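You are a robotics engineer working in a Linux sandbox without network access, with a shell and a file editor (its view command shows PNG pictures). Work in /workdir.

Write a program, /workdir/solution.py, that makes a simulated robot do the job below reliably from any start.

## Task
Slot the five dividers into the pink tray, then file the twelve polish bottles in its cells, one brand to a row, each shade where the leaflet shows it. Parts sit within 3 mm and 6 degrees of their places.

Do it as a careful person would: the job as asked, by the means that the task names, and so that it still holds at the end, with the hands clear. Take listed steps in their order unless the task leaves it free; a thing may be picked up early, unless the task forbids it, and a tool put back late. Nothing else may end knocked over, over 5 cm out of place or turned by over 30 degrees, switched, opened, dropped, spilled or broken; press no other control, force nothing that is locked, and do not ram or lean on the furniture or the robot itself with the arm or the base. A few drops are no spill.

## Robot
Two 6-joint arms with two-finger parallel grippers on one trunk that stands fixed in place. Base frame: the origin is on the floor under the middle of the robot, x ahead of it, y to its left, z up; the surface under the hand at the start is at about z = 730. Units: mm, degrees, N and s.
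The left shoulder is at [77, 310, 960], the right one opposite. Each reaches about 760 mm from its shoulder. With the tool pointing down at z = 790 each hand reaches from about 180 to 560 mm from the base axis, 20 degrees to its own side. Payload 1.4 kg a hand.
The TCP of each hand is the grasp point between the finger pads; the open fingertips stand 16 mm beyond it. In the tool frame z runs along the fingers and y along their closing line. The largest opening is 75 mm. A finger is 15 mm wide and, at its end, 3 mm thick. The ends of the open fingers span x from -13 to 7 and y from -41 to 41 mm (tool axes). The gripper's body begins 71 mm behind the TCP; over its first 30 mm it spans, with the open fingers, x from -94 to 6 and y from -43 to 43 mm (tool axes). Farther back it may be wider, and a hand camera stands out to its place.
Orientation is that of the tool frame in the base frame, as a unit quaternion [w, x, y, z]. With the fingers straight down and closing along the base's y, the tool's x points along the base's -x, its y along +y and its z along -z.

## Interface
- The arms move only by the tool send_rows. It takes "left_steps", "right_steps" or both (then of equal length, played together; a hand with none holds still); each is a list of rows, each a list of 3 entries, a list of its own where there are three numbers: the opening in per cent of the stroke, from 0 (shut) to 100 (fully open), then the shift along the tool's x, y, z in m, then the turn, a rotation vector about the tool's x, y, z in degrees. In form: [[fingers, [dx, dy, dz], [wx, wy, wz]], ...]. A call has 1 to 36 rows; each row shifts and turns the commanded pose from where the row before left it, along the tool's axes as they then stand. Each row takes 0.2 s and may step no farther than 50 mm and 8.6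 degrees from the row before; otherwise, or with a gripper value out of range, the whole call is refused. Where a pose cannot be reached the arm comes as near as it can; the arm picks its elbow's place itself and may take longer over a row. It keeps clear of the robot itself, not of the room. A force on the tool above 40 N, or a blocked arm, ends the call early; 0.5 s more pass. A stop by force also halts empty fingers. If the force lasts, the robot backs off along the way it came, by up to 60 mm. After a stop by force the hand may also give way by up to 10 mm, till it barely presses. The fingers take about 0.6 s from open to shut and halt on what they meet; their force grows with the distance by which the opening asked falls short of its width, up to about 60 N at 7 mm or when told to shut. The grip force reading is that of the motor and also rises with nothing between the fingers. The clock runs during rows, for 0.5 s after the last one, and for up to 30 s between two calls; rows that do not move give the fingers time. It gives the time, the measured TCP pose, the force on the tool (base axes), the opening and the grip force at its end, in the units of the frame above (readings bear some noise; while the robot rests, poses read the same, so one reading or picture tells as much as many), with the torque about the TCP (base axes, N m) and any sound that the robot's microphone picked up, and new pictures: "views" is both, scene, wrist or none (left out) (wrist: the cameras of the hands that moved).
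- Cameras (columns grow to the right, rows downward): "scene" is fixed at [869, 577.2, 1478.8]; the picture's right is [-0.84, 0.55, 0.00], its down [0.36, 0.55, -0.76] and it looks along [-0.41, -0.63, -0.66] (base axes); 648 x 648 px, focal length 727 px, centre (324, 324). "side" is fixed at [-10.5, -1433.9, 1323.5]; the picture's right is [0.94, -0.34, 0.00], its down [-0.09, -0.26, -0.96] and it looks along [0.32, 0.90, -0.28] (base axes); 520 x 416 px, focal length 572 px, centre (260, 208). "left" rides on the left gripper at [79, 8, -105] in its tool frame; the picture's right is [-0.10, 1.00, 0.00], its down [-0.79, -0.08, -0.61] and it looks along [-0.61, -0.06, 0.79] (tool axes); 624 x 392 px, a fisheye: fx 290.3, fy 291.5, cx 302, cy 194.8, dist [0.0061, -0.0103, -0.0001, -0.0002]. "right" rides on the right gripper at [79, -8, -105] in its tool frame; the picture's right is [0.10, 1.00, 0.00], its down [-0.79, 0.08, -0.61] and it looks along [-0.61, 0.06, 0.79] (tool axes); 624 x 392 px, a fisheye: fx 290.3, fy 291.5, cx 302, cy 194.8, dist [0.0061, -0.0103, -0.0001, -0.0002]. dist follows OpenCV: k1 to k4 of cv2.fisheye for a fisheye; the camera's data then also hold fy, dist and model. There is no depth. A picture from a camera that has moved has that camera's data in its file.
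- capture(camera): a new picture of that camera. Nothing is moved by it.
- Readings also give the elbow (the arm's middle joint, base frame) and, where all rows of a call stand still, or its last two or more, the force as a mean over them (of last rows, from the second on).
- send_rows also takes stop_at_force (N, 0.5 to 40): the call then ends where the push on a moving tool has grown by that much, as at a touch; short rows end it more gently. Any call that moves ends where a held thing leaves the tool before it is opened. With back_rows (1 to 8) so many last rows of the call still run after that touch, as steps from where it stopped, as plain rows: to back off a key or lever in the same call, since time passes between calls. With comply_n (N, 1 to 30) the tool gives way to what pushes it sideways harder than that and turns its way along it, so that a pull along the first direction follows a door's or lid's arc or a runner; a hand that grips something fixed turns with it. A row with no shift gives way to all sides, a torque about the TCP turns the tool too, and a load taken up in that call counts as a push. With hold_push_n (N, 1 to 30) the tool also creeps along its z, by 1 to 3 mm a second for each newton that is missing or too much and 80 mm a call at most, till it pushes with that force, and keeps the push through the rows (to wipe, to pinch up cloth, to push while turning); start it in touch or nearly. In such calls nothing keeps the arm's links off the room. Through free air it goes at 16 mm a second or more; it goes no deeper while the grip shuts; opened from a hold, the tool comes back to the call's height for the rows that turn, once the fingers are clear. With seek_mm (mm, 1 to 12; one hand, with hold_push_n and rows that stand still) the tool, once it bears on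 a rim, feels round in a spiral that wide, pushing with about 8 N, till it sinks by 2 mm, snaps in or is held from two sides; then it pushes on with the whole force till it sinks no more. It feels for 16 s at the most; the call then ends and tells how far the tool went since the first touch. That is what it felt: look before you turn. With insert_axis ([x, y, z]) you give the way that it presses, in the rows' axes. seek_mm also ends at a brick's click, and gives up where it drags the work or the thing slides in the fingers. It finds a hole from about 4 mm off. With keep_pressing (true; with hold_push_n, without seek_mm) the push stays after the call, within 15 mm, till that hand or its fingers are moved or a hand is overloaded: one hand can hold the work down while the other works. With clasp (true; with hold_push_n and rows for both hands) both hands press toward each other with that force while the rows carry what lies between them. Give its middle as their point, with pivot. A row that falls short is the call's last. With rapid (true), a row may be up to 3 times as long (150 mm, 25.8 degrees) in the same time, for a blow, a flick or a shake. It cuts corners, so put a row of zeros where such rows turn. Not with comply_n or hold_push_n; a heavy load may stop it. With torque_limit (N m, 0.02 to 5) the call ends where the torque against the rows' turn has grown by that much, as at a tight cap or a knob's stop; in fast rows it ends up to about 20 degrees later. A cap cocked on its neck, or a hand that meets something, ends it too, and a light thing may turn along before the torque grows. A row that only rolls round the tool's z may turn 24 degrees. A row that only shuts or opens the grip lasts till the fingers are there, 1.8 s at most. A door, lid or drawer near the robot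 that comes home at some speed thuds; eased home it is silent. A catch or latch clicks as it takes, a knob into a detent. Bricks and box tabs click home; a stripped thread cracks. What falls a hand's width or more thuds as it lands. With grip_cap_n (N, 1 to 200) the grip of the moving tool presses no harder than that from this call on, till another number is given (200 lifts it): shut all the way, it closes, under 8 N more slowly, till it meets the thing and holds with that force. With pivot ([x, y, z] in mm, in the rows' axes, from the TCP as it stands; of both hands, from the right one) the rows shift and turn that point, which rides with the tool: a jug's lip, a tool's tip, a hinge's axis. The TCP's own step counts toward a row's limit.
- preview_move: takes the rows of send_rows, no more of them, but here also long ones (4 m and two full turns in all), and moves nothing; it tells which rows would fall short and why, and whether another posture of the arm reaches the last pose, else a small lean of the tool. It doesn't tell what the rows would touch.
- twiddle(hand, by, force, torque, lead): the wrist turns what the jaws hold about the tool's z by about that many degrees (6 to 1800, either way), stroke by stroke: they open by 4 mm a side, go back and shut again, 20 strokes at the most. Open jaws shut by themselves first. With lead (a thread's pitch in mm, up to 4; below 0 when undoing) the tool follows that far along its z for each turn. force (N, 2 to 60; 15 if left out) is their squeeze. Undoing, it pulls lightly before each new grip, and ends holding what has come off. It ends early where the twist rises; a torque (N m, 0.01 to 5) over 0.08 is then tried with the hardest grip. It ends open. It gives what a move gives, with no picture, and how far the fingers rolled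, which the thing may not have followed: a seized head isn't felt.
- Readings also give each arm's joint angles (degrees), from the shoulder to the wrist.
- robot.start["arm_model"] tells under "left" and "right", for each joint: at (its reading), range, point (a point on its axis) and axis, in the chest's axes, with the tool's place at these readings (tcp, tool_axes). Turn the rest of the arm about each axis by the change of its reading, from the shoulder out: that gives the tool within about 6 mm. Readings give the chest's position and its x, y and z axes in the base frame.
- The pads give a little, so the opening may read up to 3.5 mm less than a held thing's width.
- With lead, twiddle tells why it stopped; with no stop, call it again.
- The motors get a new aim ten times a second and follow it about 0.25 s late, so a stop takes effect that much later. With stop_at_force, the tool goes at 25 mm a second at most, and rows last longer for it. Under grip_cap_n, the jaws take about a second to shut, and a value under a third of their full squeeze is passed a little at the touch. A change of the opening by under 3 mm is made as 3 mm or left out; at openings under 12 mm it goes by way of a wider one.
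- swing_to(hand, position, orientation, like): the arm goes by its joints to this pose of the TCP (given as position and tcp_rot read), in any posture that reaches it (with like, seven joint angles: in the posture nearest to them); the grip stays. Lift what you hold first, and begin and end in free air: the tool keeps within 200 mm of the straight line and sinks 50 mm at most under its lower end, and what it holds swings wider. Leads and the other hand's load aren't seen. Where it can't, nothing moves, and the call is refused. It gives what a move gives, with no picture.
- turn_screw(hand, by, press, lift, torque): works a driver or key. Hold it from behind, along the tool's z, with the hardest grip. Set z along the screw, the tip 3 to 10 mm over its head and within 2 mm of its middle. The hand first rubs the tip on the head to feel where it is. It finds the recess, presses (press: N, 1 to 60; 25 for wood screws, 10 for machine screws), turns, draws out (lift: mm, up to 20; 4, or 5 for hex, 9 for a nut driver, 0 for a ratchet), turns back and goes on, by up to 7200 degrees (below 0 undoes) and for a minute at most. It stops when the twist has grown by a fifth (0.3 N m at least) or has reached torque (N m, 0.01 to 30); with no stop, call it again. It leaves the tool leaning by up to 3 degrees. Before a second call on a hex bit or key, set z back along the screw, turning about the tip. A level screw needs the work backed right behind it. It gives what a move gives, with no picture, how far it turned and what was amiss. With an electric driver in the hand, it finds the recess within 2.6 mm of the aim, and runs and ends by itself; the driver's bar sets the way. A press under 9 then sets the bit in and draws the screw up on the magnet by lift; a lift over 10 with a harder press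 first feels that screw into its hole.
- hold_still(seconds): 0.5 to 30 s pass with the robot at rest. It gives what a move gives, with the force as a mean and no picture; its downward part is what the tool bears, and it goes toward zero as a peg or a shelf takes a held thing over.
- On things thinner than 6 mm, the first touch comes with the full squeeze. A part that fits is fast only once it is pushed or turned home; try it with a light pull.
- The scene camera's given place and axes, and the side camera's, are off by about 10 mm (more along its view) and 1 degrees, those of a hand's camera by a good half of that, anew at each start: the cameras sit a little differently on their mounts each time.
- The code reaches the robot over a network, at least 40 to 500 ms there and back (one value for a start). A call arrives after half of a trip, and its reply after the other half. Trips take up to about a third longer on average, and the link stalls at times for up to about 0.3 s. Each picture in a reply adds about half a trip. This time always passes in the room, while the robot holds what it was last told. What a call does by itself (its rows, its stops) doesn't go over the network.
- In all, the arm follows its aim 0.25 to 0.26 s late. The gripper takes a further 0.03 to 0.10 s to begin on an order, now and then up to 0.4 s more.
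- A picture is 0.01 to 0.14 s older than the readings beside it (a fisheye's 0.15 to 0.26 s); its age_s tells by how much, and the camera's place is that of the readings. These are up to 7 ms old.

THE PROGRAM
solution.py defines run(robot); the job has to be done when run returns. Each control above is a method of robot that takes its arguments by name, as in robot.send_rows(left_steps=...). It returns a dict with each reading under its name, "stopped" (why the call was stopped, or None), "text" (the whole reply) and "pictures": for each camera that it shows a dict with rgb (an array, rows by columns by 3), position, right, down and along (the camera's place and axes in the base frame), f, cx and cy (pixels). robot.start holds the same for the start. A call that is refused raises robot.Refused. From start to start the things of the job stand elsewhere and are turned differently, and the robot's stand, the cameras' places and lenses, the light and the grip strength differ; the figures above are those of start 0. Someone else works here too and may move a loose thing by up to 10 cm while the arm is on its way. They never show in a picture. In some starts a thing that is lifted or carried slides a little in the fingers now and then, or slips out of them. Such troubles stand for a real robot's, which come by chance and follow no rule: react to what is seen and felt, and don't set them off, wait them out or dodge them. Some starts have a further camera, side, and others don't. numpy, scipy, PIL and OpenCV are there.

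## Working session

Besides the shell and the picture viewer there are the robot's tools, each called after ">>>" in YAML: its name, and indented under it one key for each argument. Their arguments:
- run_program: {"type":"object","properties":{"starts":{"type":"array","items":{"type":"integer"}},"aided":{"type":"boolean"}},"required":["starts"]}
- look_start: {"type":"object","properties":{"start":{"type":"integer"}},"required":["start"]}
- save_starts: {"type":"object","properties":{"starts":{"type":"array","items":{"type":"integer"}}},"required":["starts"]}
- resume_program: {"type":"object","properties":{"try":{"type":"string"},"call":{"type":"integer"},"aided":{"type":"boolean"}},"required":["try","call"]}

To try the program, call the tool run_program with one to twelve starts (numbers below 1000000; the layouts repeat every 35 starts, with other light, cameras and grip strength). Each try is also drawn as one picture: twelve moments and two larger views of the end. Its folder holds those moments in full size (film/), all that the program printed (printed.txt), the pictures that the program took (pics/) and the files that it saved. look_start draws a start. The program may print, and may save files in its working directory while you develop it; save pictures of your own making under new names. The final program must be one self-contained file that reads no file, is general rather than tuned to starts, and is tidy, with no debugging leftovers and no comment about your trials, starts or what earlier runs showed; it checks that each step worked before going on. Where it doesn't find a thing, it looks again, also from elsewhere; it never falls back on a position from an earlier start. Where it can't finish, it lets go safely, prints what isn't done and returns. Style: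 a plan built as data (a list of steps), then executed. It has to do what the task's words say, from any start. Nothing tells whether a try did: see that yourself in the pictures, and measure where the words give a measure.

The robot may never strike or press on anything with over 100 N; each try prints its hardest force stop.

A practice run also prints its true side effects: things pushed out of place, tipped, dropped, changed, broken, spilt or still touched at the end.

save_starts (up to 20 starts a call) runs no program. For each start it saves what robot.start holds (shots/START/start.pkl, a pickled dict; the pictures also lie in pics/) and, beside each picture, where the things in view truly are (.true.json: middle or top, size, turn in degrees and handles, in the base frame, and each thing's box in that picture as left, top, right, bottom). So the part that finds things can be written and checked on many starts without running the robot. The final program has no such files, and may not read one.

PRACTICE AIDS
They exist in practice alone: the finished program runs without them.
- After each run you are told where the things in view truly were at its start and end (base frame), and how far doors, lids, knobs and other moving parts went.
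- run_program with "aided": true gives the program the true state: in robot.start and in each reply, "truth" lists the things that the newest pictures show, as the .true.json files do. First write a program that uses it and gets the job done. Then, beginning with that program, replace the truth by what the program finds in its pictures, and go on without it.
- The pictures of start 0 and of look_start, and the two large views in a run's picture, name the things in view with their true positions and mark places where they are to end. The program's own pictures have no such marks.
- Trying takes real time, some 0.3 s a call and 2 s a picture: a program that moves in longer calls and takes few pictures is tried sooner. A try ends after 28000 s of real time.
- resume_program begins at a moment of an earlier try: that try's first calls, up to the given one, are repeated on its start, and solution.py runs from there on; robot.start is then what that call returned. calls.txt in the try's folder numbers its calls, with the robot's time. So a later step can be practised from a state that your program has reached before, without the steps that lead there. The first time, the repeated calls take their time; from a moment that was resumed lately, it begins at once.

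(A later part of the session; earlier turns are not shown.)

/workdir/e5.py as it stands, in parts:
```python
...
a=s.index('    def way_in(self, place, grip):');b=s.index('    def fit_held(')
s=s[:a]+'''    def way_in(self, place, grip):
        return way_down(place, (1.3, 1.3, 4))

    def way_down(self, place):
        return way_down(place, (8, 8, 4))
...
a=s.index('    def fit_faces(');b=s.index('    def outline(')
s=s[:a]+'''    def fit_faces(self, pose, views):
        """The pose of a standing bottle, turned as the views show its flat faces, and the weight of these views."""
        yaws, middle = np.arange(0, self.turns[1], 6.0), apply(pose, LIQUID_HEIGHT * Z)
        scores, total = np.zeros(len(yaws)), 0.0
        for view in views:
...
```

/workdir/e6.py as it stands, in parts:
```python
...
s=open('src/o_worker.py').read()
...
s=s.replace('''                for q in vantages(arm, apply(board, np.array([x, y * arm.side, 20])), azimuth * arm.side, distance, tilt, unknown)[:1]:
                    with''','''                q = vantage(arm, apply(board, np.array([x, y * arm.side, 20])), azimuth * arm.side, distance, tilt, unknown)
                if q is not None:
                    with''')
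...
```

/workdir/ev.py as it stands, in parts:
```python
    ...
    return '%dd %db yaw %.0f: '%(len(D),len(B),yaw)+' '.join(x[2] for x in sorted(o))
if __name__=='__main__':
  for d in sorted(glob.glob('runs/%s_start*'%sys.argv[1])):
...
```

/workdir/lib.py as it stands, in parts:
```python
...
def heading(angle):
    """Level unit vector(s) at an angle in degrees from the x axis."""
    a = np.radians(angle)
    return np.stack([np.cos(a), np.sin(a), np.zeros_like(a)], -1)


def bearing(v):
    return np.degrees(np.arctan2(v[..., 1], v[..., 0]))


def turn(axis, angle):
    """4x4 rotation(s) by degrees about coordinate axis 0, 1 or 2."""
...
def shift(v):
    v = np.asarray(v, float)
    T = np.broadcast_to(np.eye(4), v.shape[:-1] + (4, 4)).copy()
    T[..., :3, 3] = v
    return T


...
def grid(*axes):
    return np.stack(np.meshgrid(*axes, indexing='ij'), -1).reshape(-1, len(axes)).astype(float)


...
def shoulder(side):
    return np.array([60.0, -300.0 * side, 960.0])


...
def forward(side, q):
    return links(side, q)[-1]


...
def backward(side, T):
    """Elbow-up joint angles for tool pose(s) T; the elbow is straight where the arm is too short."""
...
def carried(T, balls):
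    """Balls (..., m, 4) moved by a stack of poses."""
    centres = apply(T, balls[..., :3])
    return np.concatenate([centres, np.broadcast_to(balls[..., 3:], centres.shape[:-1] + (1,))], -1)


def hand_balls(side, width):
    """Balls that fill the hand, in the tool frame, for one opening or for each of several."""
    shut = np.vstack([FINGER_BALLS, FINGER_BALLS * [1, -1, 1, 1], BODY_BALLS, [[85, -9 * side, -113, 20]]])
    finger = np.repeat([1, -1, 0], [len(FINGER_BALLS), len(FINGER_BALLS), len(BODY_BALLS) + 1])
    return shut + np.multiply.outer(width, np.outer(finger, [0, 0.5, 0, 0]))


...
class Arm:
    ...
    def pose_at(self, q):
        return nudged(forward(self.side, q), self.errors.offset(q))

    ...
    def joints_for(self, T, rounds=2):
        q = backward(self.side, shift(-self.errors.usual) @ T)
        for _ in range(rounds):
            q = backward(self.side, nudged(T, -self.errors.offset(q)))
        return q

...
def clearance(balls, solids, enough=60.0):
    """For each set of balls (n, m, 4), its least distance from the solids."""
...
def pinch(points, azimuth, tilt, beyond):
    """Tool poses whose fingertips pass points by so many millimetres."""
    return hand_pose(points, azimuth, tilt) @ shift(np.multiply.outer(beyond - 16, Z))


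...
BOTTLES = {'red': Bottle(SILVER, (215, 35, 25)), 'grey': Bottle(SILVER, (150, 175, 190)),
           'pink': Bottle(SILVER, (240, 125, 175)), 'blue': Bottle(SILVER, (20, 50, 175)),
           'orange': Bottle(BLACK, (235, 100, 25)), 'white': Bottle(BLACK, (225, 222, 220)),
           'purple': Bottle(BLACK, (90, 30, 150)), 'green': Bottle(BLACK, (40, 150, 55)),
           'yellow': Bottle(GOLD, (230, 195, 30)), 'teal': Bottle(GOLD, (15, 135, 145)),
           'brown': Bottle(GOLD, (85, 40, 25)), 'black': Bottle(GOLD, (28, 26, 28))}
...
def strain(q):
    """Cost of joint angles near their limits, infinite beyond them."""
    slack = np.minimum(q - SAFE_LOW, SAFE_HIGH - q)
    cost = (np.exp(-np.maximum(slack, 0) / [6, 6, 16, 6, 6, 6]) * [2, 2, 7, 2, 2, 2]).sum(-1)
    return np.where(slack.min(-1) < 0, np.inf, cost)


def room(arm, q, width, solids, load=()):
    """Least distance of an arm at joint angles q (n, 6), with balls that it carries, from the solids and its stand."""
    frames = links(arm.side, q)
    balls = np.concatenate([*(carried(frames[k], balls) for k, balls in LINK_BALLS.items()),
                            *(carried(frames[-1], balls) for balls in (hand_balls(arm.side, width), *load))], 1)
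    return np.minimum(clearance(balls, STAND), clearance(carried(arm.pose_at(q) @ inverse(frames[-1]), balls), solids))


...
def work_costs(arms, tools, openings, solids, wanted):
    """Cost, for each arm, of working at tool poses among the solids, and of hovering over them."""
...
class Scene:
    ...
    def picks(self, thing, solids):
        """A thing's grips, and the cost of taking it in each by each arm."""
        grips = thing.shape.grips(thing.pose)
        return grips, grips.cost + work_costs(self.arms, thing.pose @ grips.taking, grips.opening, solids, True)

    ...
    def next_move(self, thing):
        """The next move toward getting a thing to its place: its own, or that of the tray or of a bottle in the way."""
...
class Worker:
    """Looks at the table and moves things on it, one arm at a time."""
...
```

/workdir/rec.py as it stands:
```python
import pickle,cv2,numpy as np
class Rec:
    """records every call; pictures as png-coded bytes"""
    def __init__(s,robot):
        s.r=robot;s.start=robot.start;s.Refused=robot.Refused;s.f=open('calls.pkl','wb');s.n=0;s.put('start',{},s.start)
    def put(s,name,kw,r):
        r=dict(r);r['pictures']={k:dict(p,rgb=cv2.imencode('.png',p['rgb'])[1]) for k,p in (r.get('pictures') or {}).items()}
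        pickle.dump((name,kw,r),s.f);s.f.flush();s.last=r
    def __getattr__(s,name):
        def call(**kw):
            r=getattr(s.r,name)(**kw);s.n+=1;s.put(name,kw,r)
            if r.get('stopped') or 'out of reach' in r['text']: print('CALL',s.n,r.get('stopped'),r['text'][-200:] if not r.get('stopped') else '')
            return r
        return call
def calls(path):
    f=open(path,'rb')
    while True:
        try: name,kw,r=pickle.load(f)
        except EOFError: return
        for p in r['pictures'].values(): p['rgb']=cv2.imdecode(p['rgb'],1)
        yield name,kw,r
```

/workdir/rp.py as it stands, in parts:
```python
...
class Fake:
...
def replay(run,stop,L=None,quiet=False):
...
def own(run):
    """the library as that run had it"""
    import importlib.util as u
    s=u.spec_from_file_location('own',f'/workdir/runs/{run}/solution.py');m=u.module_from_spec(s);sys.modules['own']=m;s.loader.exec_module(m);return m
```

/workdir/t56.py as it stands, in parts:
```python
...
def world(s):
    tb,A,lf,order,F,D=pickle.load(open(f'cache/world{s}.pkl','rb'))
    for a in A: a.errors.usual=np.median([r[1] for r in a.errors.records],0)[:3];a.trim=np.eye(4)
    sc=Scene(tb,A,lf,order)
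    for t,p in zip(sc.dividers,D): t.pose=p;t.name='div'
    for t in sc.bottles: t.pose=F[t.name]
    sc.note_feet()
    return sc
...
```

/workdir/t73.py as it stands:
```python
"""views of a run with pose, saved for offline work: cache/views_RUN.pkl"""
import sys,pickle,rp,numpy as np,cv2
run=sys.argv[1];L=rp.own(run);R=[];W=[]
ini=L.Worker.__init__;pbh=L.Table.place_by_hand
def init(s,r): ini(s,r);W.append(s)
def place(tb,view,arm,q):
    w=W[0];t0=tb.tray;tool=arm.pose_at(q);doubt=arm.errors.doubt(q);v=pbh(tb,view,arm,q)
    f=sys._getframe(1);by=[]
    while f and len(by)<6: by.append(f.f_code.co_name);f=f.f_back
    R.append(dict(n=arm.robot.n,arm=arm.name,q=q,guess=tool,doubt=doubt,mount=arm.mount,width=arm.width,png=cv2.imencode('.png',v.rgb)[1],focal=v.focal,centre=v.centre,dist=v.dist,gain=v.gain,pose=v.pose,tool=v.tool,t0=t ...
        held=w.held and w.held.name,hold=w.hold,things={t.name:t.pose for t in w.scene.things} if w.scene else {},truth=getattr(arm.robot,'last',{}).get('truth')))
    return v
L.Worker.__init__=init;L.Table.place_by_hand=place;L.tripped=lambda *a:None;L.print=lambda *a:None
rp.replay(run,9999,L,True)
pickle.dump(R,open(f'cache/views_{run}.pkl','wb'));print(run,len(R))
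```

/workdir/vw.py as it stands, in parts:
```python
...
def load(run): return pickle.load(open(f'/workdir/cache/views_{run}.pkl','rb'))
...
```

```bash
cd /workdir && cat src/b_view.py
```

```text
# ------------------------------------------------------------------ views

CAMERA_AXES = ('right', 'down', 'along')


class View:
    """One picture with its lens and its camera's pose."""

    def __init__(self, picture):
        self.rgb = np.ascontiguousarray(picture['rgb'])
        self.pose = frame(picture['position'], *(picture[k] for k in CAMERA_AXES))
        self.focal = np.array([picture['f'], picture.get('fy', picture['f'])])
        self.centre = np.array([picture['cx'], picture['cy']])
        self.dist = picture['dist'] if picture.get('model') == 'fisheye' else None
        self.gain = np.ones(3, np.float32)
        self.clear = np.zeros(self.rgb.shape[:2], np.uint8)
        self.clear[2:-2, 2:-2] = 1
        if self.dist is not None:
            rows, columns = np.ogrid[:self.rgb.shape[0], :self.rgb.shape[1]]
            self.clear[np.hypot(columns - self.centre[0], rows - self.centre[1]) > 1.05 * self.focal[0]] = 0

    @property
    def eye(self):
        return self.pose[:3, 3]

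    def project(self, points, pose=None):
        pose = self.pose if pose is None else pose
        d = (points - pose[:3, 3]) @ pose[:3, :3]
        if self.dist is None:
            scale = 1 / np.maximum(d[..., 2], 1e-3)
        else:
            r = np.maximum(np.hypot(d[..., 0], d[..., 1]), 1e-9)
            angle = np.minimum(np.arctan2(r, d[..., 2]), 1.6)
            a2, k = angle * angle, self.dist
            scale = angle * (1 + a2 * (k[0] + a2 * (k[1] + a2 * (k[2] + a2 * k[3])))) / r
        return self.centre + self.focal * d[..., :2] * scale[..., None]

    def lookup(self, image, pixels, mode=cv2.INTER_LINEAR):
        """Values of an image of this view's size at pixels (..., 2); zero outside it."""
        flat = pixels.reshape(-1, 2).astype(np.float32)
        count = len(flat)
        padded = np.zeros((max(1, -(-count // 1024)) * 1024, 2), np.float32)
        padded[:count] = flat
        values = cv2.remap(image, padded.reshape(-1, 1024, 2), None, mode)
        return values.reshape((-1,) + image.shape[2:])[:count].reshape(pixels.shape[:-1] + image.shape[2:])

    def colours(self, pixels):
        return self.lookup(self.rgb, pixels).astype(np.float32) * self.gain

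    def shows(self, pixels):
        return self.lookup(self.clear, pixels, cv2.INTER_NEAREST) > 0

    def blank(self, bodies):
        """Mark the parts of the picture that convex bodies cover."""
        covered = np.zeros_like(self.clear)
        for points in bodies:
            cv2.fillConvexPoly(covered, cv2.convexHull(self.project(points).round().astype(np.int32)), 1)
        self.clear = self.clear * (cv2.dilate(covered, np.ones((3, 3), np.uint8)) == 0)

    def scale_at(self, point):
        """Pixels per millimetre at a point."""
        return self.focal[0] / np.linalg.norm(point - self.eye, axis=-1)


@dataclass
class Outline:
    """Points on a model's edges, the edges' directions, and the side on which the model lies."""
    points: np.ndarray
    along: np.ndarray
    inward: np.ndarray
    kinds: np.ndarray

    @staticmethod
    def line(a, b, inward, kind, spacing=4.0, trim=2.0):
        a, b = np.asarray(a, float), np.asarray(b, float)
        length = np.linalg.norm(b - a)
        at = np.linspace(trim, length - trim, max(2, int(length / spacing)))[:, None]
        along = np.tile((b - a) / length, (len(at), 1))
        return Outline(a + at * along, along, np.tile(np.asarray(inward, float), (len(at), 1)), np.full(len(at), kind))

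    @staticmethod
    def join(parts):
        return Outline(*(np.concatenate([getattr(p, k) for p in parts]) for k in ('points', 'along', 'inward', 'kinds')))

    def placed(self, T):
        return Outline(apply(T, self.points), self.along @ T[:3, :3].T, self.inward @ T[:3, :3].T, self.kinds)

    def only(self, keep):
        return Outline(self.points[keep], self.along[keep], self.inward[keep], self.kinds[keep])


class Profiles:
    """Colours on short lines across an outline, at half-pixel steps from outside to inside."""
    PAD = 8

    def __init__(self, view, outline, reach):
        self.pixels = view.project(outline.points)
        tangent = unit(view.project(outline.points + 0.1 * outline.along) - self.pixels)
        self.normals = np.stack([-tangent[:, 1], tangent[:, 0]], 1)
        inward = view.project(outline.points + 0.1 * outline.inward) - self.pixels
        self.normals *= np.where((inward * self.normals).sum(1) < 0, -1, 1)[:, None]
        steps = int(np.ceil(2 * reach)) + self.PAD
        offsets = np.arange(-steps, steps + 1) / 2
        self.lines = self.pixels[:, None] + offsets[None, :, None] * self.normals[:, None]
        self.colours = view.colours(self.lines)
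        self.offsets = offsets[self.PAD:-self.PAD]
        shown = view.shows(self.lines)
        self.shown = self.at(shown, -4) & self.at(shown, 4)

    def at(self, values, half_pixels):
        """Values along the lines, taken that much farther inside than each candidate offset."""
        return values[:, self.PAD + half_pixels:values.shape[1] - self.PAD + half_pixels]

    def rise(self, values, half_pixels=2):
        return self.at(values, half_pixels) - self.at(values, -half_pixels)

    def white_ridge(self, widths):
        """How plainly a white band, on each line so many pixels wide, has its middle at each offset."""
        white, widths = self.colours.min(-1), np.clip(np.round(0.9 * widths), 2, 6).astype(int)
        score = np.zeros((len(white), len(self.offsets)))
        for half in np.unique(widths):
            rising = self.at(white, 2 - half) - self.at(white, -2 - half)
            falling = self.at(white, half - 2) - self.at(white, half + 2)
            score[widths == half] = np.sqrt(np.maximum(rising, 0) * np.maximum(falling, 0))[widths == half]
        return score * self.at(white > 0.75 * self.colours.max(-1), 0)

    def best(self, score, least):
        """Which lines hold an edge, and the pixel at which each has it."""
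        score = score * self.shown
        peak = score.argmax(1)
        top = score.max(1, keepdims=True)
        near = np.abs(np.arange(score.shape[1]) - peak[:, None]) <= 5
        weight = np.maximum(score - 0.6 * top, 0) * near
        offset = (weight * self.offsets).sum(1) / np.maximum(weight.sum(1), 1e-9)
        found = (top[:, 0] > least) & (peak > 0) & (peak < score.shape[1] - 1)
        return found, self.pixels + offset[:, None] * self.normals


def solve(residuals, x, prior, softness, noise=1.0, rounds=4):
    """Robust Gauss-Newton fit of x, which a prior (an information matrix) draws toward zero.

    Returns x, its information matrix and the residuals that are left."""
    x = np.array(x, float)
    for _ in range(rounds):
        r = residuals(x)
        J = np.stack([(residuals(x + step) - r) / 0.01 for step in 0.01 * np.eye(len(x))], 1)
        weight = 1 / (1 + (r / softness) ** 2) / noise ** 2
        information = J.T @ (J * weight[:, None]) + prior
        x -= np.linalg.solve(information, J.T @ (weight * r) + prior @ x)
    return x, information, residuals(x)


def loose(*deviations):
    """Information matrix of independent values with these standard deviations."""
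    return np.diag(1 / np.square(np.hstack(deviations).astype(float)))
```

```bash
cd /workdir && export OMP_NUM_THREADS=1 OPENBLAS_NUM_THREADS=1; ls -la cache | grep -E "truth|views"; df -h /workdir | tail -1; python3 - <<'E'
import pickle
H=pickle.load(open('cache/truth_026_start8.pkl','rb'))
for n,T in H:
    if n==241:
        for t in T[:8]: print(t)
E
(for s in 1 12 0; do [ -f cache/views_026_start$s.pkl ] || python3 t73.py 026_start$s; done > /tmp/a.txt 2>&1 &) ; (for s in 19 5; do [ -f cache/views_026_start$s.pkl ] || python3 t73.py 026_start$s; done > /tmp/b.txt 2>&1 &)
```

```text
-rw-r--r--  1 agent agent    749769 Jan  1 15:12 truth_026_start0.pkl
-rw-r--r--  1 agent agent   1413777 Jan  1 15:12 truth_026_start1.pkl
-rw-r--r--  1 agent agent   1782153 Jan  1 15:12 truth_026_start12.pkl
-rw-r--r--  1 agent agent   1352772 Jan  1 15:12 truth_026_start19.pkl
-rw-r--r--  1 agent agent   1613214 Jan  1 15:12 truth_026_start5.pkl
-rw-r--r--  1 agent agent   1038363 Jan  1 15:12 truth_026_start8.pkl
-rw-r--r--  1 agent agent  79150086 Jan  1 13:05 views_024_start0.pkl
-rw-r--r--  1 agent agent  89611147 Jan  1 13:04 views_024_start17.pkl
-rw-r--r--  1 agent agent  64041926 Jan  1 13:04 views_024_start26.pkl
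-rw-r--r--  1 agent agent  73708440 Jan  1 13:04 views_024_start4.pkl
-rw-r--r--  1 agent agent  51360029 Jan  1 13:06 views_024_start5.pkl
-rw-r--r--  1 agent agent  94873416 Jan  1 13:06 views_024_start8.pkl
-rw-r--r--  1 agent agent  64084612 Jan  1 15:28 views_026_start8.pkl
/dev/vda        252G  6.0G   76G   8% /
{'name': 'long divider', 'centre': [432.0, -14.0, 753.0], 'size': [160.0, 2.0, 26.0], 'yaw': -90.0, 'tilt': 0, 'foot_top_z': [740.0, 766.0]}
{'name': 'long divider', 'centre': [473.0, -14.0, 753.0], 'size': [160.0, 2.0, 26.0], 'yaw': -90.0, 'tilt': 0, 'foot_top_z': [740.0, 766.0]}
{'name': 'short divider', 'centre': [452.0, -56.0, 753.0], 'size': [119.0, 2.0, 26.0], 'yaw': -180.0, 'tilt': 0, 'foot_top_z': [740.0, 766.0]}
{'name': 'short divider', 'centre': [452.0, 27.0, 753.0], 'size': [119.0, 2.0, 26.0], 'yaw': 0.0, 'tilt': 0, 'foot_top_z': [740.0, 766.0]}
{'name': 'short divider', 'centre': [452.0, -14.0, 753.0], 'size': [119.0, 2.0, 26.0], 'yaw': -180.0, 'tilt': 2, 'foot_top_z': [740.0, 766.0]}
{'name': 'polish bottle', 'centre': [466.0, -181.0, 776.0], 'size': [33.0, 31.0, 80.0], 'yaw': 84.0, 'tilt': 0, 'foot_top_z': [736.0, 816.0]}
{'name': 'polish bottle', 'centre': [493.0, 6.0, 780.0], 'size': [33.0, 31.0, 80.0], 'yaw': 89.0, 'tilt': 0, 'foot_top_z': [740.0, 820.0]}
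{'name': 'polish bottle', 'centre': [497.0, -32.0, 805.0], 'size': [33.0, 31.0, 80.0], 'yaw': -92.0, 'tilt': 6, 'foot_top_z': [763.0, 846.0]}
```

```bash
cd /workdir && ./lg 026_start0 0 999 | grep -v -E " look | held | down | over " | tail -42; grep " found " runs/026_start0/log.txt | head -20
```

```text
245 faces red -86.6 weight 2.3 3
250 recognise red [0.2 0 0 0 0 0] 0.60 436
250 faces red 92.7 weight 2.5 4
252 recognise red [0.1 0.1 0 0 0 0] 0.62 536
252 faces red 92.7 weight 2.7 5
254 recognise red [0 0 0 0 0 0] 0.66 647
254 faces red 92.7 weight 2.9 6
254 MOVE red right 6.4 grip [0.7 3.9 71] [-0.1 -0.8 -0.6] to [575.5 70.7 740] [0 0 1]
258 recognise red [-0.1 0.4 0 0 0 0] 0.67 110
259 take red miss [0.6 -0.4 -0.2 0 0.2 0.1] q [17.3 59.9 69.5 1.7 110 12.6]
260 width 17.5/18.0
261 MISHAP the right arm has no free way
261 MISHAP the right arm has no free way
268 recognise red [-1.6 0.5 -1 0 0.3 0] 0.68 110
274 recognise red [-0.1 -0.5 0 0 0 0] 0.56 325
274 faces red -88.2 weight 2.4 3
279 recognise red [0.4 0.1 0 0 0 0] 0.59 435
279 faces red 91.5 weight 2.5 4
281 recognise red [0.1 0.1 0 0 0 0] 0.62 535
281 faces red 92.0 weight 2.7 5
283 recognise red [0 0 0 0 0 0] 0.66 645
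283 faces red 92.0 weight 2.9 6
283 MOVE red right 6.4 grip [0.7 3.9 71] [-0.1 -0.8 -0.6] to [575.5 70.4 740] [0 0 1]
287 recognise red [-0.3 0.2 0.1 0 0 0] 0.68 110
288 take red miss [0.3 0.1 0.1 0 0.1 0] q [17.5 60 69.3 1.9 110.7 13]
289 width 17.5/18.0
290 MISHAP the right arm has no free way
290 MISHAP the right arm has no free way
297 recognise red [-0.3 0.6 -0.5 0.1 0.3 0] 0.63 110
303 recognise red [0.1 0.2 0 0 0 0] 0.54 323
303 faces red 93.1 weight 2.4 3
308 recognise red [0.3 0.1 0 0 0 0] 0.60 434
308 faces red -87.1 weight 2.6 4
310 recognise red [0 0 0 0 0 0] 0.65 535
310 faces red -86.9 weight 2.7 5
312 recognise red [0.1 -0.1 0 0 0 0] 0.67 645
312 faces red 92.9 weight 2.9 6
312 MOVE red right 6.4 grip [0.7 3.9 71] [-0.1 -0.8 -0.6] to [575.4 70.6 740] [0 0 1]
316 recognise red [-0.4 -0.3 0 0 0 0] 0.69 110
317 take red miss [0.3 1.5 0.7 -0.1 0.1 0] q [17.5 60.3 68.7 2 109.9 12.5]
318 width 17.5/18.0
319 MISHAP the right arm has no free way
27 found long divider 1 (array([441.8,  85.1, 749. ]), array([ 0., -0.,  1.]))
27 found long divider 2 (array([404.8,  84.8, 749. ]), array([ 0., -0.,  1.]))
27 found short divider 1 (array([457.8, -85. , 749. ]), array([-0.,  0.,  1.]))
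27 found short divider 2 (array([391.8, -85.1, 749. ]), array([0., 0., 1.]))
27 found short divider 3 (array([424.7, -85.1, 749. ]), array([0., 0., 1.]))
27 found grey (array([595.5, 140.8, 776. ]), array([-0.,  0.,  1.]))
27 found pink (array([505.4, 353.4, 744.8]), array([ 1. , -0.1, -0. ]))
27 found red (array([ 707.5, -146.4,  770. ]), array([ 0., -0.,  1.]))
27 found blue (array([568.5, 213. , 776. ]), array([-0.,  0.,  1.]))
27 found white (array([ 398.3, -243.5,  778. ]), array([0., 0., 1.]))
27 found purple (array([596.1, 267.2, 778. ]), array([ 0., -0.,  1.]))
27 found orange (array([505.6, 166.6, 778. ]), array([-0.,  0.,  1.]))
27 found green (array([ 396.3, -190.8,  778. ]), array([-0.,  0.,  1.]))
27 found teal (array([504.9, 240. , 772. ]), array([-0., -0.,  1.]))
27 found brown (array([ 612.7, -211.1,  772. ]), array([-0., -0.,  1.]))
27 found yellow (array([ 678.7, -211.2,  772. ]), array([-0., -0.,  1.]))
27 found black (array([440.6, 221. , 772. ]), array([-0., -0.,  1.]))
172 found pink (array([ 589. , -268.1,  776. ]), array([-0., -0.,  1.]))
```

```bash
cd /workdir && export OMP_NUM_THREADS=1 OPENBLAS_NUM_THREADS=1; cat > t88.py <<'E'
import rp,sys,pickle,numpy as np
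L=rp.own('026_start0');L.tripped=lambda *a:None
R=[];rt=L.route
def route(arm,goal,width,solids,load=()):
    r=rt(arm,goal,width,solids,load)
    if r is None and not R:
        R.append(1);robot=arm.robot;arm.robot=None;pickle.dump((arm,goal,width,solids,load),open('cache/route0.pkl','wb'));arm.robot=robot
    return r
L.route=route
w=rp.replay('026_start0',262,L,True)
E
time python3 t88.py; cat /tmp/a.txt /tmp/b.txt
```

```text
Trouble: the pink is not where it was
Trouble: the right arm has no free way
Trouble: the right arm has no free way
Trouble: the right arm has no free way
Trouble: the right arm has no free way
real	1m37.232s
user	0m58.907s
sys	0m0.337s
```

```bash
cd /workdir && ./lg 026_start1 0 999 | grep -v -E " look | held | down | over | faces | take | width " | grep -E "grey|tray|MISHAP|CHECK" | cut -c1-170; cat runs/026_start1/printed.txt
```

```text
40 MOVE tray left 2.5 grip [-44.4 82.2 32.4] [0.3 0 -0.9] to [512.3 -20.8 736] [0 0 1]
142 CHECK [] [True, True, True, True] [0.3 0.3 0.4 0.2 0.6]
149 recognise grey [-1.3 0.3 0 0 0 -0.3] 0.52 314
149 FAILED is_standing grey [178.4 98.5]
253 FAILED is_seated grey [179.9 98.6]
550 CHECK ['grey', 'blue'] [True, False, True, True] [179.5 1 1.9 3.5 1.4 0.5 0.2 1.2 0.8 1.4 1.4 1.6]
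550 FAILED is_seated grey [179.5 98.4]
587 MISHAP the right arm stopped short: out of reach
CALL 587 None ulder); short by 4.0 mm and 6.0 degrees)
right joints allow a turn about the tool's z of: [30.0, 0.0]
chest position: [-0.2, 0.1, 960.0]
chest axes: [[1.0, 0.0, 0.0], [0.0, 1.0, 0.0], [0.0, 0.0, 1.0]]
Trouble: the right arm stopped short: out of reach
CALL 588 None lder); short by 10.0 mm and 0.0 degrees)
right joints allow a turn about the tool's z of: [30.0, 0.0]
chest position: [-0.2, 0.1, 960.0]
chest axes: [[1.0, 0.0, 0.0], [0.0, 1.0, 0.0], [0.0, 0.0, 1.0]]
Not in place: grey
```

```bash
cd /workdir && export OMP_NUM_THREADS=1 OPENBLAS_NUM_THREADS=1; cat > snap.py <<'E'
"""snap.py RUN n...: pickle the worker as it is when call n+1 is about to be made; load(RUN,n) gives it in the current lib"""
import sys,pickle,rp,copy,io
class P(pickle.Pickler):
    def persistent_id(s,o):
        if isinstance(o,rp.Fake): return 'robot'
        if type(o).__name__=='Bottle': return 'B'+[k for k,v in s.L.BOTTLES.items() if v is o][0]
        if type(o).__name__=='Divider': return 'LONG' if o.length>140 else 'SHORT'
class U(pickle.Unpickler):
    def find_class(s,m,n): return super().find_class('lib' if m=='own' else m,n)
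    def persistent_load(s,p):
        import lib
        return None if p=='robot' else getattr(lib,p) if p in('LONG','SHORT') else lib.BOTTLES[p[1:]]
def load(run,n): return U(open(f'/workdir/cache/snap_{run}_{n}.pkl','rb')).load()
if __name__=='__main__':
    run=sys.argv[1];ns=[int(a) for a in sys.argv[2:]];L=rp.own(run);L.tripped=lambda *a:None;L.print=lambda *a:None;W=[]
    ini=L.Worker.__init__
    def init(s,r): ini(s,r);W.append(s)
    L.Worker.__init__=init;ga=rp.Fake.__getattr__
    def g(s,name):
        f=ga(s,name)
        def call(**kw):
            if s.n in ns:
                p=P(open(f'cache/snap_{run}_{s.n}.pkl','wb'));p.L=L;p.dump(W[0])
            return f(**kw)
        return call
    rp.Fake.__getattr__=g
    rp.replay(run,max(ns),L,True)
E
cat > t89.py <<'E'
import snap,numpy as np
from lib import *
arm,goal,width,solids,load=snap.U(open('cache/route0.pkl','rb')).load()
print(arm.link,goal,arm.pose[:3,3],arm.pose_at(goal)[:3,3])
print(room(arm,np.array([arm.link,goal]),width,solids,load))
q=np.linspace(arm.link,goal,15);print(room(arm,q,width,solids,load));print(arm.pose_at(q)[:,:3,3])
for e in (arm.link,goal):
    pose=forward(arm.side,e);inward=-heading(bearing(pose[:3,3]-shoulder(arm.side)))
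    up,back=grid([0,25,55,90,140],[0,25,60,120]).T[:,1:,None]
    j=backward(arm.side,shift(up*Z+back*inward)@pose);print(np.c_[up,back,j,strain(j),room(arm,np.nan_to_num(j),width,solids,load)])
E
python3 t89.py; cat /tmp/a.txt /tmp/b.txt; python3 snap.py 026_start1 149
```

```text
[ 17.4  56.2  67.6   7.2 110.4  12.8] [ 27.5  63.6  43.   43.1  45.8 -51.7] [ 703.8 -146.9  836.5] [575.3  67.2 866.4]
[27.  12.7]
[27.  22.4 19.7 18.6 18.2 18.6 19.6 16.3 10.9  3.7 -1.6 -7.4 -9.5 -2.9 12.7]
[[ 703.4 -146.1  836.7]
 [ 698.5 -129.1  834.3]
 [ 692.7 -112.2  832.7]
 [ 686.2  -95.7  831.6]
 [ 678.9  -79.6  831.1]
 [ 671.   -63.6  831.3]
 [ 662.5  -47.8  832.3]
 [ 653.3  -32.3  833.9]
 [ 643.6  -17.1  836.2]
 [ 633.4   -2.2  839.3]
 [ 622.6   12.4  843.1]
 [ 611.4   26.7  847.7]
 [ 599.7   40.6  853.1]
 [ 587.7   54.1  859.3]
 [ 575.3   67.2  866.4]]
[[  0.   25.   17.6  50.4  78.6   2.  110.6  13.    0.3  24.2]
 [  0.   60.   18.   43.4  91.7  -4.  110.8  13.2   0.1  24.6]
 [  0.  120.   18.7  32.9 110.7 -12.1 111.4  13.8   0.2  13.6]
 [ 25.    0.   17.4  54.1  65.6  11.3 110.4  12.8   0.7  44. ]
 [ 25.   25.   17.6  48.1  76.9   6.2 110.6  13.    0.3  33.1]
 [ 25.   60.   18.   40.7  90.1   0.4 110.8  13.2   0.1  33.6]
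 [ 25.  120.   18.7  29.6 109.1  -7.2 111.4  13.8   0.1  18.8]
 [ 55.    0.   17.4  52.2  62.3  16.6 110.4  12.8   0.8  49.3]
 [ 55.   25.   17.6  45.7  74.   11.5 110.6  13.    0.4  39.3]
 [ 55.   60.   18.   37.9  87.5   5.8 110.8  13.2   0.2  39.8]
 [ 55.  120.   18.7  26.1 106.5  -1.2 111.4  13.8   0.1  27.4]
 [ 90.    0.   17.4  50.8  56.7  23.6 110.4  12.8   1.2  60. ]
 [ 90.   25.   17.6  43.8  69.2  18.1 110.6  13.    0.5  60. ]
 [ 90.   60.   18.   35.4  83.2  12.6 110.8  13.2   0.2  60. ]
 [ 90.  120.   18.7  22.9 102.5   6.1 111.4  13.8   0.1  53.8]
 [140.    0.   17.4  51.6  44.   35.5 110.4  12.8   2.6  60. ]
 [140.   25.   17.6  42.8  59.5  28.8 110.6  13.    1.   60. ]
 [140.   60.   18.   33.4  74.9  22.9 110.8  13.2   0.4  60. ]
 [140.  120.   18.7  19.8  94.9  16.7 111.4  13.8   0.1  60. ]]
[[  0.   25.   27.   55.   59.4  35.7  45.6 -52.2   1.    9. ]
 [  0.   60.   26.4  46.1  75.6  28.9  45.2 -53.    0.4  24.2]
 [  0.  120.   25.   33.9  96.5  21.4  44.6 -54.7   0.1  25. ]
 [ 25.    0.   27.5  63.6  37.4  48.8  45.8 -51.7   3.9  15.4]
 [ 25.   25.   27.   53.9  55.8  40.5  45.6 -52.2   1.2  12.1]
 [ 25.   60.   26.4  44.4  72.7  33.5  45.2 -53.    0.4  29.2]
 [ 25.  120.   25.   31.6  94.   26.3  44.6 -54.7   0.1  49.8]
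 [ 55.    0.   27.5  66.5  24.8  58.5  45.8 -51.7   inf  34.6]
 [ 55.   25.   27.   53.4  49.8  46.9  45.6 -52.2   1.8  32.8]
 [ 55.   60.   26.4  43.   68.2  39.4  45.2 -53.    0.6  44.7]
 [ 55.  120.   25.   29.5  90.1  32.3  44.6 -54.7   0.1  60. ]
 [ 90.    0.   27.5  68.3  13.8  67.7  45.8 -51.7   inf  60. ]
 [ 90.   25.   27.   54.7  39.4  56.   45.6 -52.2   3.5  60. ]
 [ 90.   60.   26.4  42.4  61.3  47.   45.2 -53.    0.9  60. ]
 [ 90.  120.   25.   27.8  84.5  39.6  44.6 -54.7   0.2  60. ]
 [140.    0.   27.5  63.4  13.8  72.6  45.8 -51.7   inf  60. ]
 [140.   25.   27.   62.2  13.8  74.2  45.6 -52.2   inf  60. ]
 [140.   60.   26.4  44.3  46.6  59.8  45.2 -53.    2.2  60. ]
 [140.  120.   25.   27.2  74.   50.6  44.6 -54.7   0.4  60. ]]
```

```bash
cd /workdir && export OMP_NUM_THREADS=1 OPENBLAS_NUM_THREADS=1; cat /tmp/a.txt /tmp/b.txt; cat > t90.py <<'E'
import snap,sys,numpy as np,pickle
from lib import *
w=snap.load(sys.argv[1],int(sys.argv[2]));sc=w.scene;t=[t for t in sc.things if t.name==sys.argv[3]][0]
print(t.pose,[a.errors.usual for a in w.arms]);print(sc.sheet)
for o in sc.things: print(o.name,o.middle if o.pose is not None else None,end='; ')
print()
for nm,sol in (('all',sc.solids(t)),('no bottles',sc.solids(t,*sc.bottles)),('ground',sc.solids(t)[:2]),('none',[])):
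    g,p=sc.picks(t,sol);print(nm,np.isfinite(p).sum(1),p.min(1))
print(sc.next_move(t))
E
python3 t90.py 026_start1 149 grey; python3 - <<'E'
import pickle
H=pickle.load(open('/workdir/cache/truth_026_start1.pkl','rb'))
for t in H[0][1]: print(t)
E
```

```text
026_start1 208
026_start19 204
[[ -0.   -0.9   0.5 686.5]
 [ -0.    0.5   0.9 -80.7]
 [ -1.   -0.   -0.  745.5]
 [  0.    0.    0.    1. ]] [array([-1.8, -2.8, -0.3]), array([-3.9,  3.1,  5.7])]
[[  0.5   0.1  -0.9 747.9]
 [ -0.1   1.    0.1   8.3]
 [  0.9   0.    0.5 735.6]
 [  0.    0.    0.    1. ]]
long divider 1 [528.2 -11.6 752.7]; long divider 2 [489.5 -25.8 752.7]; short divider 1 [508.8 -19.1 752.7]; short divider 2 [494.7  19.7 752.9]; short divider 3 [522.8 -56.8 752.7]; grey [704.5 -45.  744.8]; red [ 728.1 -215.   744.8]; pink [ 529.3 -283.2  776. ]; blue [538.9 220.5 776. ]; white [ 448.1 -363.2  741.6]; orange [466.1 235.  778. ]; purple [633.4 258.6 778. ]; green [ 564.9 -356.3  772. ]; teal [432.2 204.3 772. ]; yellow [ 593.1 -276.1  772. ]; brown [ 557.2 -196.2  772. ]; black [593.1 130.5 772. ]; 
all [0 0] [inf inf]
no bottles [0 0] [inf inf]
ground [0 0] [inf inf]
none [ 0 14] [inf 8.5]
None
{'name': 'long divider', 'centre': [370.0, 70.0, 749.0], 'size': [160.0, 2.0, 26.0], 'yaw': -90.0, 'tilt': 0, 'foot_top_z': [736.0, 762.0]}
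{'name': 'long divider', 'centre': [407.0, 70.0, 749.0], 'size': [160.0, 2.0, 26.0], 'yaw': -90.0, 'tilt': 0, 'foot_top_z': [736.0, 762.0]}
{'name': 'short divider', 'centre': [357.0, -100.0, 749.0], 'size': [119.0, 2.0, 26.0], 'yaw': -90.0, 'tilt': 0, 'foot_top_z': [736.0, 762.0]}
{'name': 'short divider', 'centre': [390.0, -100.0, 749.0], 'size': [119.0, 2.0, 26.0], 'yaw': -90.0, 'tilt': 0, 'foot_top_z': [736.0, 762.0]}
{'name': 'short divider', 'centre': [423.0, -100.0, 749.0], 'size': [119.0, 2.0, 26.0], 'yaw': -90.0, 'tilt': 0, 'foot_top_z': [736.0, 762.0]}
{'name': 'polish bottle', 'centre': [727.0, -210.0, 745.0], 'size': [33.0, 31.0, 80.0], 'yaw': -92.0, 'tilt': 91, 'foot_top_z': [729.0, 762.0]}
{'name': 'polish bottle', 'centre': [704.0, -39.0, 745.0], 'size': [33.0, 31.0, 80.0], 'yaw': -28.0, 'tilt': 91, 'foot_top_z': [729.0, 762.0]}
{'name': 'polish bottle', 'centre': [530.0, -278.0, 776.0], 'size': [33.0, 31.0, 80.0], 'yaw': -38.0, 'tilt': 0, 'foot_top_z': [736.0, 816.0]}
{'name': 'polish bottle', 'centre': [540.0, 225.0, 776.0], 'size': [33.0, 31.0, 80.0], 'yaw': -76.0, 'tilt': 0, 'foot_top_z': [736.0, 816.0]}
{'name': 'polish bottle', 'centre': [437.0, 19.0, 778.0], 'size': [29.0, 29.0, 84.0], 'yaw': -170.0, 'tilt': 0, 'foot_top_z': [736.0, 820.0]}
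{'name': 'polish bottle', 'centre': [448.0, -357.0, 742.0], 'size': [29.0, 29.0, 84.0], 'yaw': 162.0, 'tilt': 94, 'foot_top_z': [722.0, 762.0]}
{'name': 'polish bottle', 'centre': [634.0, 263.0, 778.0], 'size': [29.0, 29.0, 84.0], 'yaw': -91.0, 'tilt': 0, 'foot_top_z': [736.0, 820.0]}
{'name': 'polish bottle', 'centre': [565.0, -352.0, 772.0], 'size': [29.0, 29.0, 84.0], 'yaw': 46.0, 'tilt': 0, 'foot_top_z': [730.0, 814.0]}
{'name': 'polish bottle', 'centre': [594.0, -271.0, 772.0], 'size': [26.0, 26.0, 72.0], 'yaw': -116.0, 'tilt': 0, 'foot_top_z': [736.0, 808.0]}
{'name': 'polish bottle', 'centre': [433.0, 209.0, 772.0], 'size': [26.0, 26.0, 72.0], 'yaw': 120.0, 'tilt': 0, 'foot_top_z': [736.0, 808.0]}
{'name': 'polish bottle', 'centre': [558.0, -190.0, 772.0], 'size': [26.0, 26.0, 72.0], 'yaw': -69.0, 'tilt': 0, 'foot_top_z': [736.0, 808.0]}
```

```bash
cd /workdir && ls runs/026_start1 runs/026_start1/film | head -40
```

```text
runs/026_start1:
calls.pkl
calls.txt
end.pkl
film
film.png
log.txt
pics
printed.txt
solution.py

runs/026_start1/film:
00_0s.png
01_44s.png
02_111s.png
03_175s.png
04_254s.png
05_364s.png
06_512s.png
07_713s.png
08_984s.png
09_1152s.png
10_1350s.png
11_1535s.png
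```

```bash
cd /workdir && export OMP_NUM_THREADS=1 OPENBLAS_NUM_THREADS=1; cat src/a_geometry.py | sed -n 95,180p; cat src/d_hand.py | sed -n 1,60p; cat t56.py
```

```text
    w = unit(v) * angle if angle < 3 else cv2.Rodrigues(R)[0].ravel()
    return np.r_[A[:3, 3] - B[:3, 3], np.degrees(w)]


def frame(origin, x, y, z):
    T = shift(origin)
    u, _, vt = np.linalg.svd(np.stack([x, y, z], 1))
    T[:3, :3] = u @ vt
    return T


def flat_pose(x, y, z, yaw):
    return shift([x, y, z]) @ turn(2, yaw)


def raised(T, height):
    return shift(height * Z) @ T


def grid(*axes):
    return np.stack(np.meshgrid(*axes, indexing='ij'), -1).reshape(-1, len(axes)).astype(float)


# -------------------------------------------------------------- kinematics

SIDES = {'left': -1, 'right': 1}
JOINT_LOW = np.array([-148.0, -88, 2, -88, 2, -118])
JOINT_HIGH = np.array([173.0, 118, 175, 88, 178, 118])
UPPER_ARM, FOREARM, WRIST_LINK = 264.0, np.array([245.0, 0, 60]), 74.0
WRIST_TO_TOOL = shift([-44.0, 0, -166.3]) @ turn(1, 180)
STRAIGHT_ELBOW = np.degrees(np.arctan2(FOREARM[2], FOREARM[0]))


def shoulder(side):
    return np.array([60.0, -300.0 * side, 960.0])


def links(side, q):
    """Frames after each of the six joints and of the tool, for joint angles q (..., 6)."""
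    q = np.moveaxis(np.asarray(q, float), -1, 0)
    moves = [shift(shoulder(side)) @ turn(2, side * q[0]),
             shift(20 * X) @ turn(1, q[1]),
             shift(UPPER_ARM * Z) @ turn(1, q[2] - 90),
             shift(FOREARM) @ turn(1, q[3] - 90),
             shift(-WRIST_LINK * Z) @ turn(0, -side * (q[4] - 90)),
             turn(2, -side * q[5]),
             WRIST_TO_TOOL]
    return list(itertools.accumulate(moves, np.matmul))


def forward(side, q):
    return links(side, q)[-1]


def jacobian(side, q):
    """The tool's step for one degree of each joint, (..., 6, 6)."""
    *frames, tool = links(side, q)
    axes = [sign * T[..., :3, axis] for T, axis, sign in zip(frames, (2, 1, 1, 1, 0, 2), (side, 1, 1, 1, -side, -side))]
    return np.stack([np.concatenate([np.radians(np.cross(axis, tool[..., :3, 3] - T[..., :3, 3])), axis], -1)
                     for T, axis in zip(frames, axes)], -1)


def backward(side, T):
    """Elbow-up joint angles for tool pose(s) T; the elbow is straight where the arm is too short."""
    W = T @ inverse(WRIST_TO_TOOL)
    reach = W[..., :3, 3] - shoulder(side)
    swing = bearing(reach)
    R = turn(2, -swing) @ W
    pitch = np.degrees(np.arctan2(R[..., 0, 2], R[..., 2, 2]))
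    lean = -np.degrees(np.arcsin(np.clip(R[..., 1, 2], -1, 1)))
    roll = bearing((turn(0, -lean) @ turn(1, -pitch) @ R)[..., :3, 0])
    r = np.hypot(reach[..., 0], reach[..., 1]) - 20 + WRIST_LINK * np.sin(np.radians(pitch))
    z = reach[..., 2] + WRIST_LINK * np.cos(np.radians(pitch))
    fore = np.linalg.norm(FOREARM)
    cosine = (r * r + z * z - UPPER_ARM ** 2 - fore ** 2) / (2 * UPPER_ARM * fore)
    bend = np.arccos(np.clip(cosine, -1, 1))
    lift = np.degrees(np.arctan2(r, z) - np.arctan2(fore * np.sin(bend), UPPER_ARM + fore * np.cos(bend)))
    elbow = np.degrees(bend) + STRAIGHT_ELBOW
    return np.stack([side * swing, lift, elbow, pitch + 180 - lift - elbow, 90 - side * lean, -side * roll], -1)


def hand_pose(point, azimuth, tilt=0.0, roll=0.0):
    """Tool pose with the camera behind the fingers as seen along the azimuth.

    The fingers lean forward by tilt; roll then turns the tool about them."""
    return shift(point) @ turn(2, azimuth) @ turn(1, -np.asarray(tilt, float)) @ turn(2, roll) @ turn(1, 180)
# -------------------------------------------------------------------- hand

STROKE = 75.0
FINGER_OUTER = np.array([[6, 2.75, 16], [6.4, 7.3, -11.4], [7.6, 13.3, -29], [7.8, 19.7, -45]])
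FINGER_INNER = np.array([[-5.5, 0, 16], [-25.1, 0.4, -7], [-45.8, 1.9, -30]])


def on_finger(points, finger, width):
    """Points given from a finger's pad outward, in the tool frame."""
    return np.asarray(points, float) * [1, finger, 1] + finger * width / 2 * Y


def finger_outline(width):
    lines = []
    for finger in (-1, 1):
        for edge, inward in ((FINGER_OUTER, -finger * Y), (FINGER_INNER, finger * Y)):
            points = on_finger(edge, finger, width)
            lines += [Outline.line(a, b, inward, 'finger', 2, 1.5) for a, b in zip(points, points[1:])]
        lines.append(Outline.line(*on_finger([[6, 0, 16], FINGER_OUTER[0]], finger, width), -Z, 'finger', 1, 1.3))
    return Outline.join(lines)


def fit_mount(views, nominal):
    """The camera's pose in the tool frame, from the edges of the open fingers in its pictures."""
    outline, x = finger_outline(STROKE), np.zeros(6)
    for reach in (24, 16, 10, 6, 3, 2):
        matches = []
        for view in views:
            view.pose = nominal @ nudged(np.eye(4), x)
            lines = Profiles(view, outline, reach)
            light = lines.colours.max(-1)
            found, pixels = lines.best(-lines.rise(light) * (lines.at(light, 6) < 80) * (lines.at(light, -6) > 90), 25)
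            matches.append((view, outline.points[found], pixels[found], lines.normals[found]))

        def residuals(x):
            mount = nominal @ nudged(np.eye(4), x)
            return np.concatenate([((view.project(points, mount) - pixels) * normals).sum(1)
                                   for view, points, pixels, normals in matches])

        x = solve(residuals, x, loose(4, 4, 8, 0.4, 0.4, 0.4), max(0.4, reach / 6))[0]
    return nominal @ nudged(np.eye(4), x)


def hide_hand(view, tool, width):
    """Mark the part of a wrist picture that the fingers and the gripper's body cover."""
    pieces = [grid([-94, 10], np.linspace(-46, 46, 5), [-52, -100])]
    for finger in (-1, 1):
        tip = [[6, 0, 16], [-6, 0, 16], [6, 3, 16], [6.5, 7.5, -11], [6.5, 0, -11], [-29, 0, -11]]
        root = tip[3:] + [[8, 20, -45], [8, 25, -56], [8, 25, -72], [-30, 25, -72], [8, 0, -72], [-90, 0, -55]]
        pieces += [on_finger(tip, finger, width), on_finger(root, finger, width)]
    view.blank(apply(tool, piece) for piece in pieces)


def finger_balls():
    """Balls (x, y, z, radius) that fill a finger, from its pad outward."""
    balls = []
    for z in (14, 8, 1, -7, -16, -26, -37, -48):
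        radius = max(2.0, np.interp(-z, -FINGER_OUTER[:, 2], FINGER_OUTER[:, 1]) / 2)
        front, back = 6.5 - radius, np.interp(-z, [-16, 30, 55], [-6, -50, -94]) + 1.4 * radius
        balls += [[x, radius, z, radius] for x in np.linspace(front, back, int((front - back) / max(8, 2 * radius)) + 2)]
import pickle,sys,time
from lib import *
np.set_printoptions(precision=0,suppress=True,linewidth=200)
def world(s):
    tb,A,lf,order,F,D=pickle.load(open(f'cache/world{s}.pkl','rb'))
    for a in A: a.errors.usual=np.median([r[1] for r in a.errors.records],0)[:3];a.trim=np.eye(4)
    sc=Scene(tb,A,lf,order)
    for t,p in zip(sc.dividers,D): t.pose=p;t.name='div'
    for t in sc.bottles: t.pose=F[t.name]
    sc.note_feet()
    return sc
if __name__=='__main__':
  for s in map(int,sys.argv[1:]):
    sc=world(s);out=[];t0=time.time();n=0
    for t,done in [(t,sc.is_seated) for t in sc.dividers]+[(t,sc.is_standing) for t in sc.bottles if not sc.is_standing(t)]+[(t,sc.is_seated) for t in sc.bottles]:
        if done(t): continue
        o=[]
        for k in range(8):
            m=sc.next_move(t)
            if m is None: o.append('NONE'+('' if is_upright(t.pose) else 'L'));break
            a=m.arm;u=m.thing;a.link=rest_joints(a);q0=a.joints_for(raised(u.pose@m.grip.taking,HOVER))
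            r=route(a,q0,m.grip.opening,sc.solids());a.link=q0
            if u is sc.tray: r2=1;o.append('pull%.0f/%.0f'%tuple(difference(m.target,sc.home)[[0,5]]));sc.table.tray=m.target;sc.follow_tray(True)
            else: r2=route(a,a.joints_for(raised(m.target,54)@m.grip.holding),0,sc.solids(u),[carried(inverse(m.grip.holding),x.balls()) for x in u.shape.solids])
            o.append('%s%s%.0f%s%s'%('' if u is t else '['+u.name+']',m.arm.name[0],m.cost,('e%.0f'%a.joints_for(m.target@m.grip.holding)[2] if t.name=='div' else '')+('' if r else '!R1'),'' if r2 else '!R2'));u.pose=m.target;n+=1
            if done(t): break
        t.pose=sc.table.tray@t.place if done==sc.is_seated else t.pose
        if len(o)>1 or m is None or m.cost>(4 if t.name=='div' else 12) or '!' in o[0]: out.append(t.name+':'+','.join(o))
    print(s,n,'%.0fs'%(time.time()-t0),' '.join(out),flush=True)
```

```bash
cd /workdir && export OMP_NUM_THREADS=1 OPENBLAS_NUM_THREADS=1; cat /tmp/a.txt /tmp/b.txt; cat > t91.py <<'E'
import snap,sys,numpy as np,pickle
from lib import *
import t56
np.set_printoptions(precision=0,suppress=True,linewidth=200)
def test(sc,name):
    t=[t for t in sc.things if t.name==name][0];b=t.shape.brand
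    G=grid([b.height-12,b.neck+12,28,17,7],[-1,1],[-24,-12,0,12,24],np.r_[-50:41:10,45,49,53],[7,2],[-45,-36,-27,-15,0,15,27,36,45])
    height,flip,swing,tilt,beyond,roll=G.T
    poses=turn(2,roll)@pinch(height[:,None]*Z,90-90*flip+swing,tilt+90*flip,beyond)
    w=np.where(height>b.neck,b.width,2*b.half[1])
    ok=(height<b.neck)|(clearance(carried(poses,hand_balls(0,b.width)),b.solids[:1])>0)
    G,poses,w=G[ok],poses[ok],w[ok]
    c=work_costs(sc.arms,t.pose@poses,w+13,sc.solids(t,*sc.bottles),True)
    print(name,t.middle,t.pose[:3,2]*100,np.isfinite(c).sum(1))
    for r in np.unique(G[:,5]):
      for cap in (0,1):
        k=(G[:,5]==r)&((G[:,0]>b.neck)==cap);cc=c[:,k]
        if np.isfinite(cc).any():
            a,i=np.unravel_index(cc.argmin(),cc.shape);q=sc.arms[a].joints_for(t.pose@poses[k][i]);print('  ',a,G[k][i],'%.1f'%cc.min(),np.isfinite(cc).sum(),q)
test(snap.load('026_start1',149).scene,'grey')
test(t56.world(30),'black')
E
python3 t91.py
```

```text
026_start1 208
026_start19 204
grey [705. -45. 745.] [45. 89. -2.] [0 3]
   1 [  7.   1.  24.  45.   2. -45.] 10.5 1 [ 17.  82.  34.  23.  70. -49.]
   1 [  7.   1.  12.  53.   2. -27.] 8.4 1 [ 14.  82.  36.  19.  60. -46.]
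   1 [  7.   1.   0.  53.   2. -15.] 8.4 1 [ 14.  82.  36.  19.  60. -46.]
black [700. -88. 743.] [ 23. -97.  -4.] [0 0]
```

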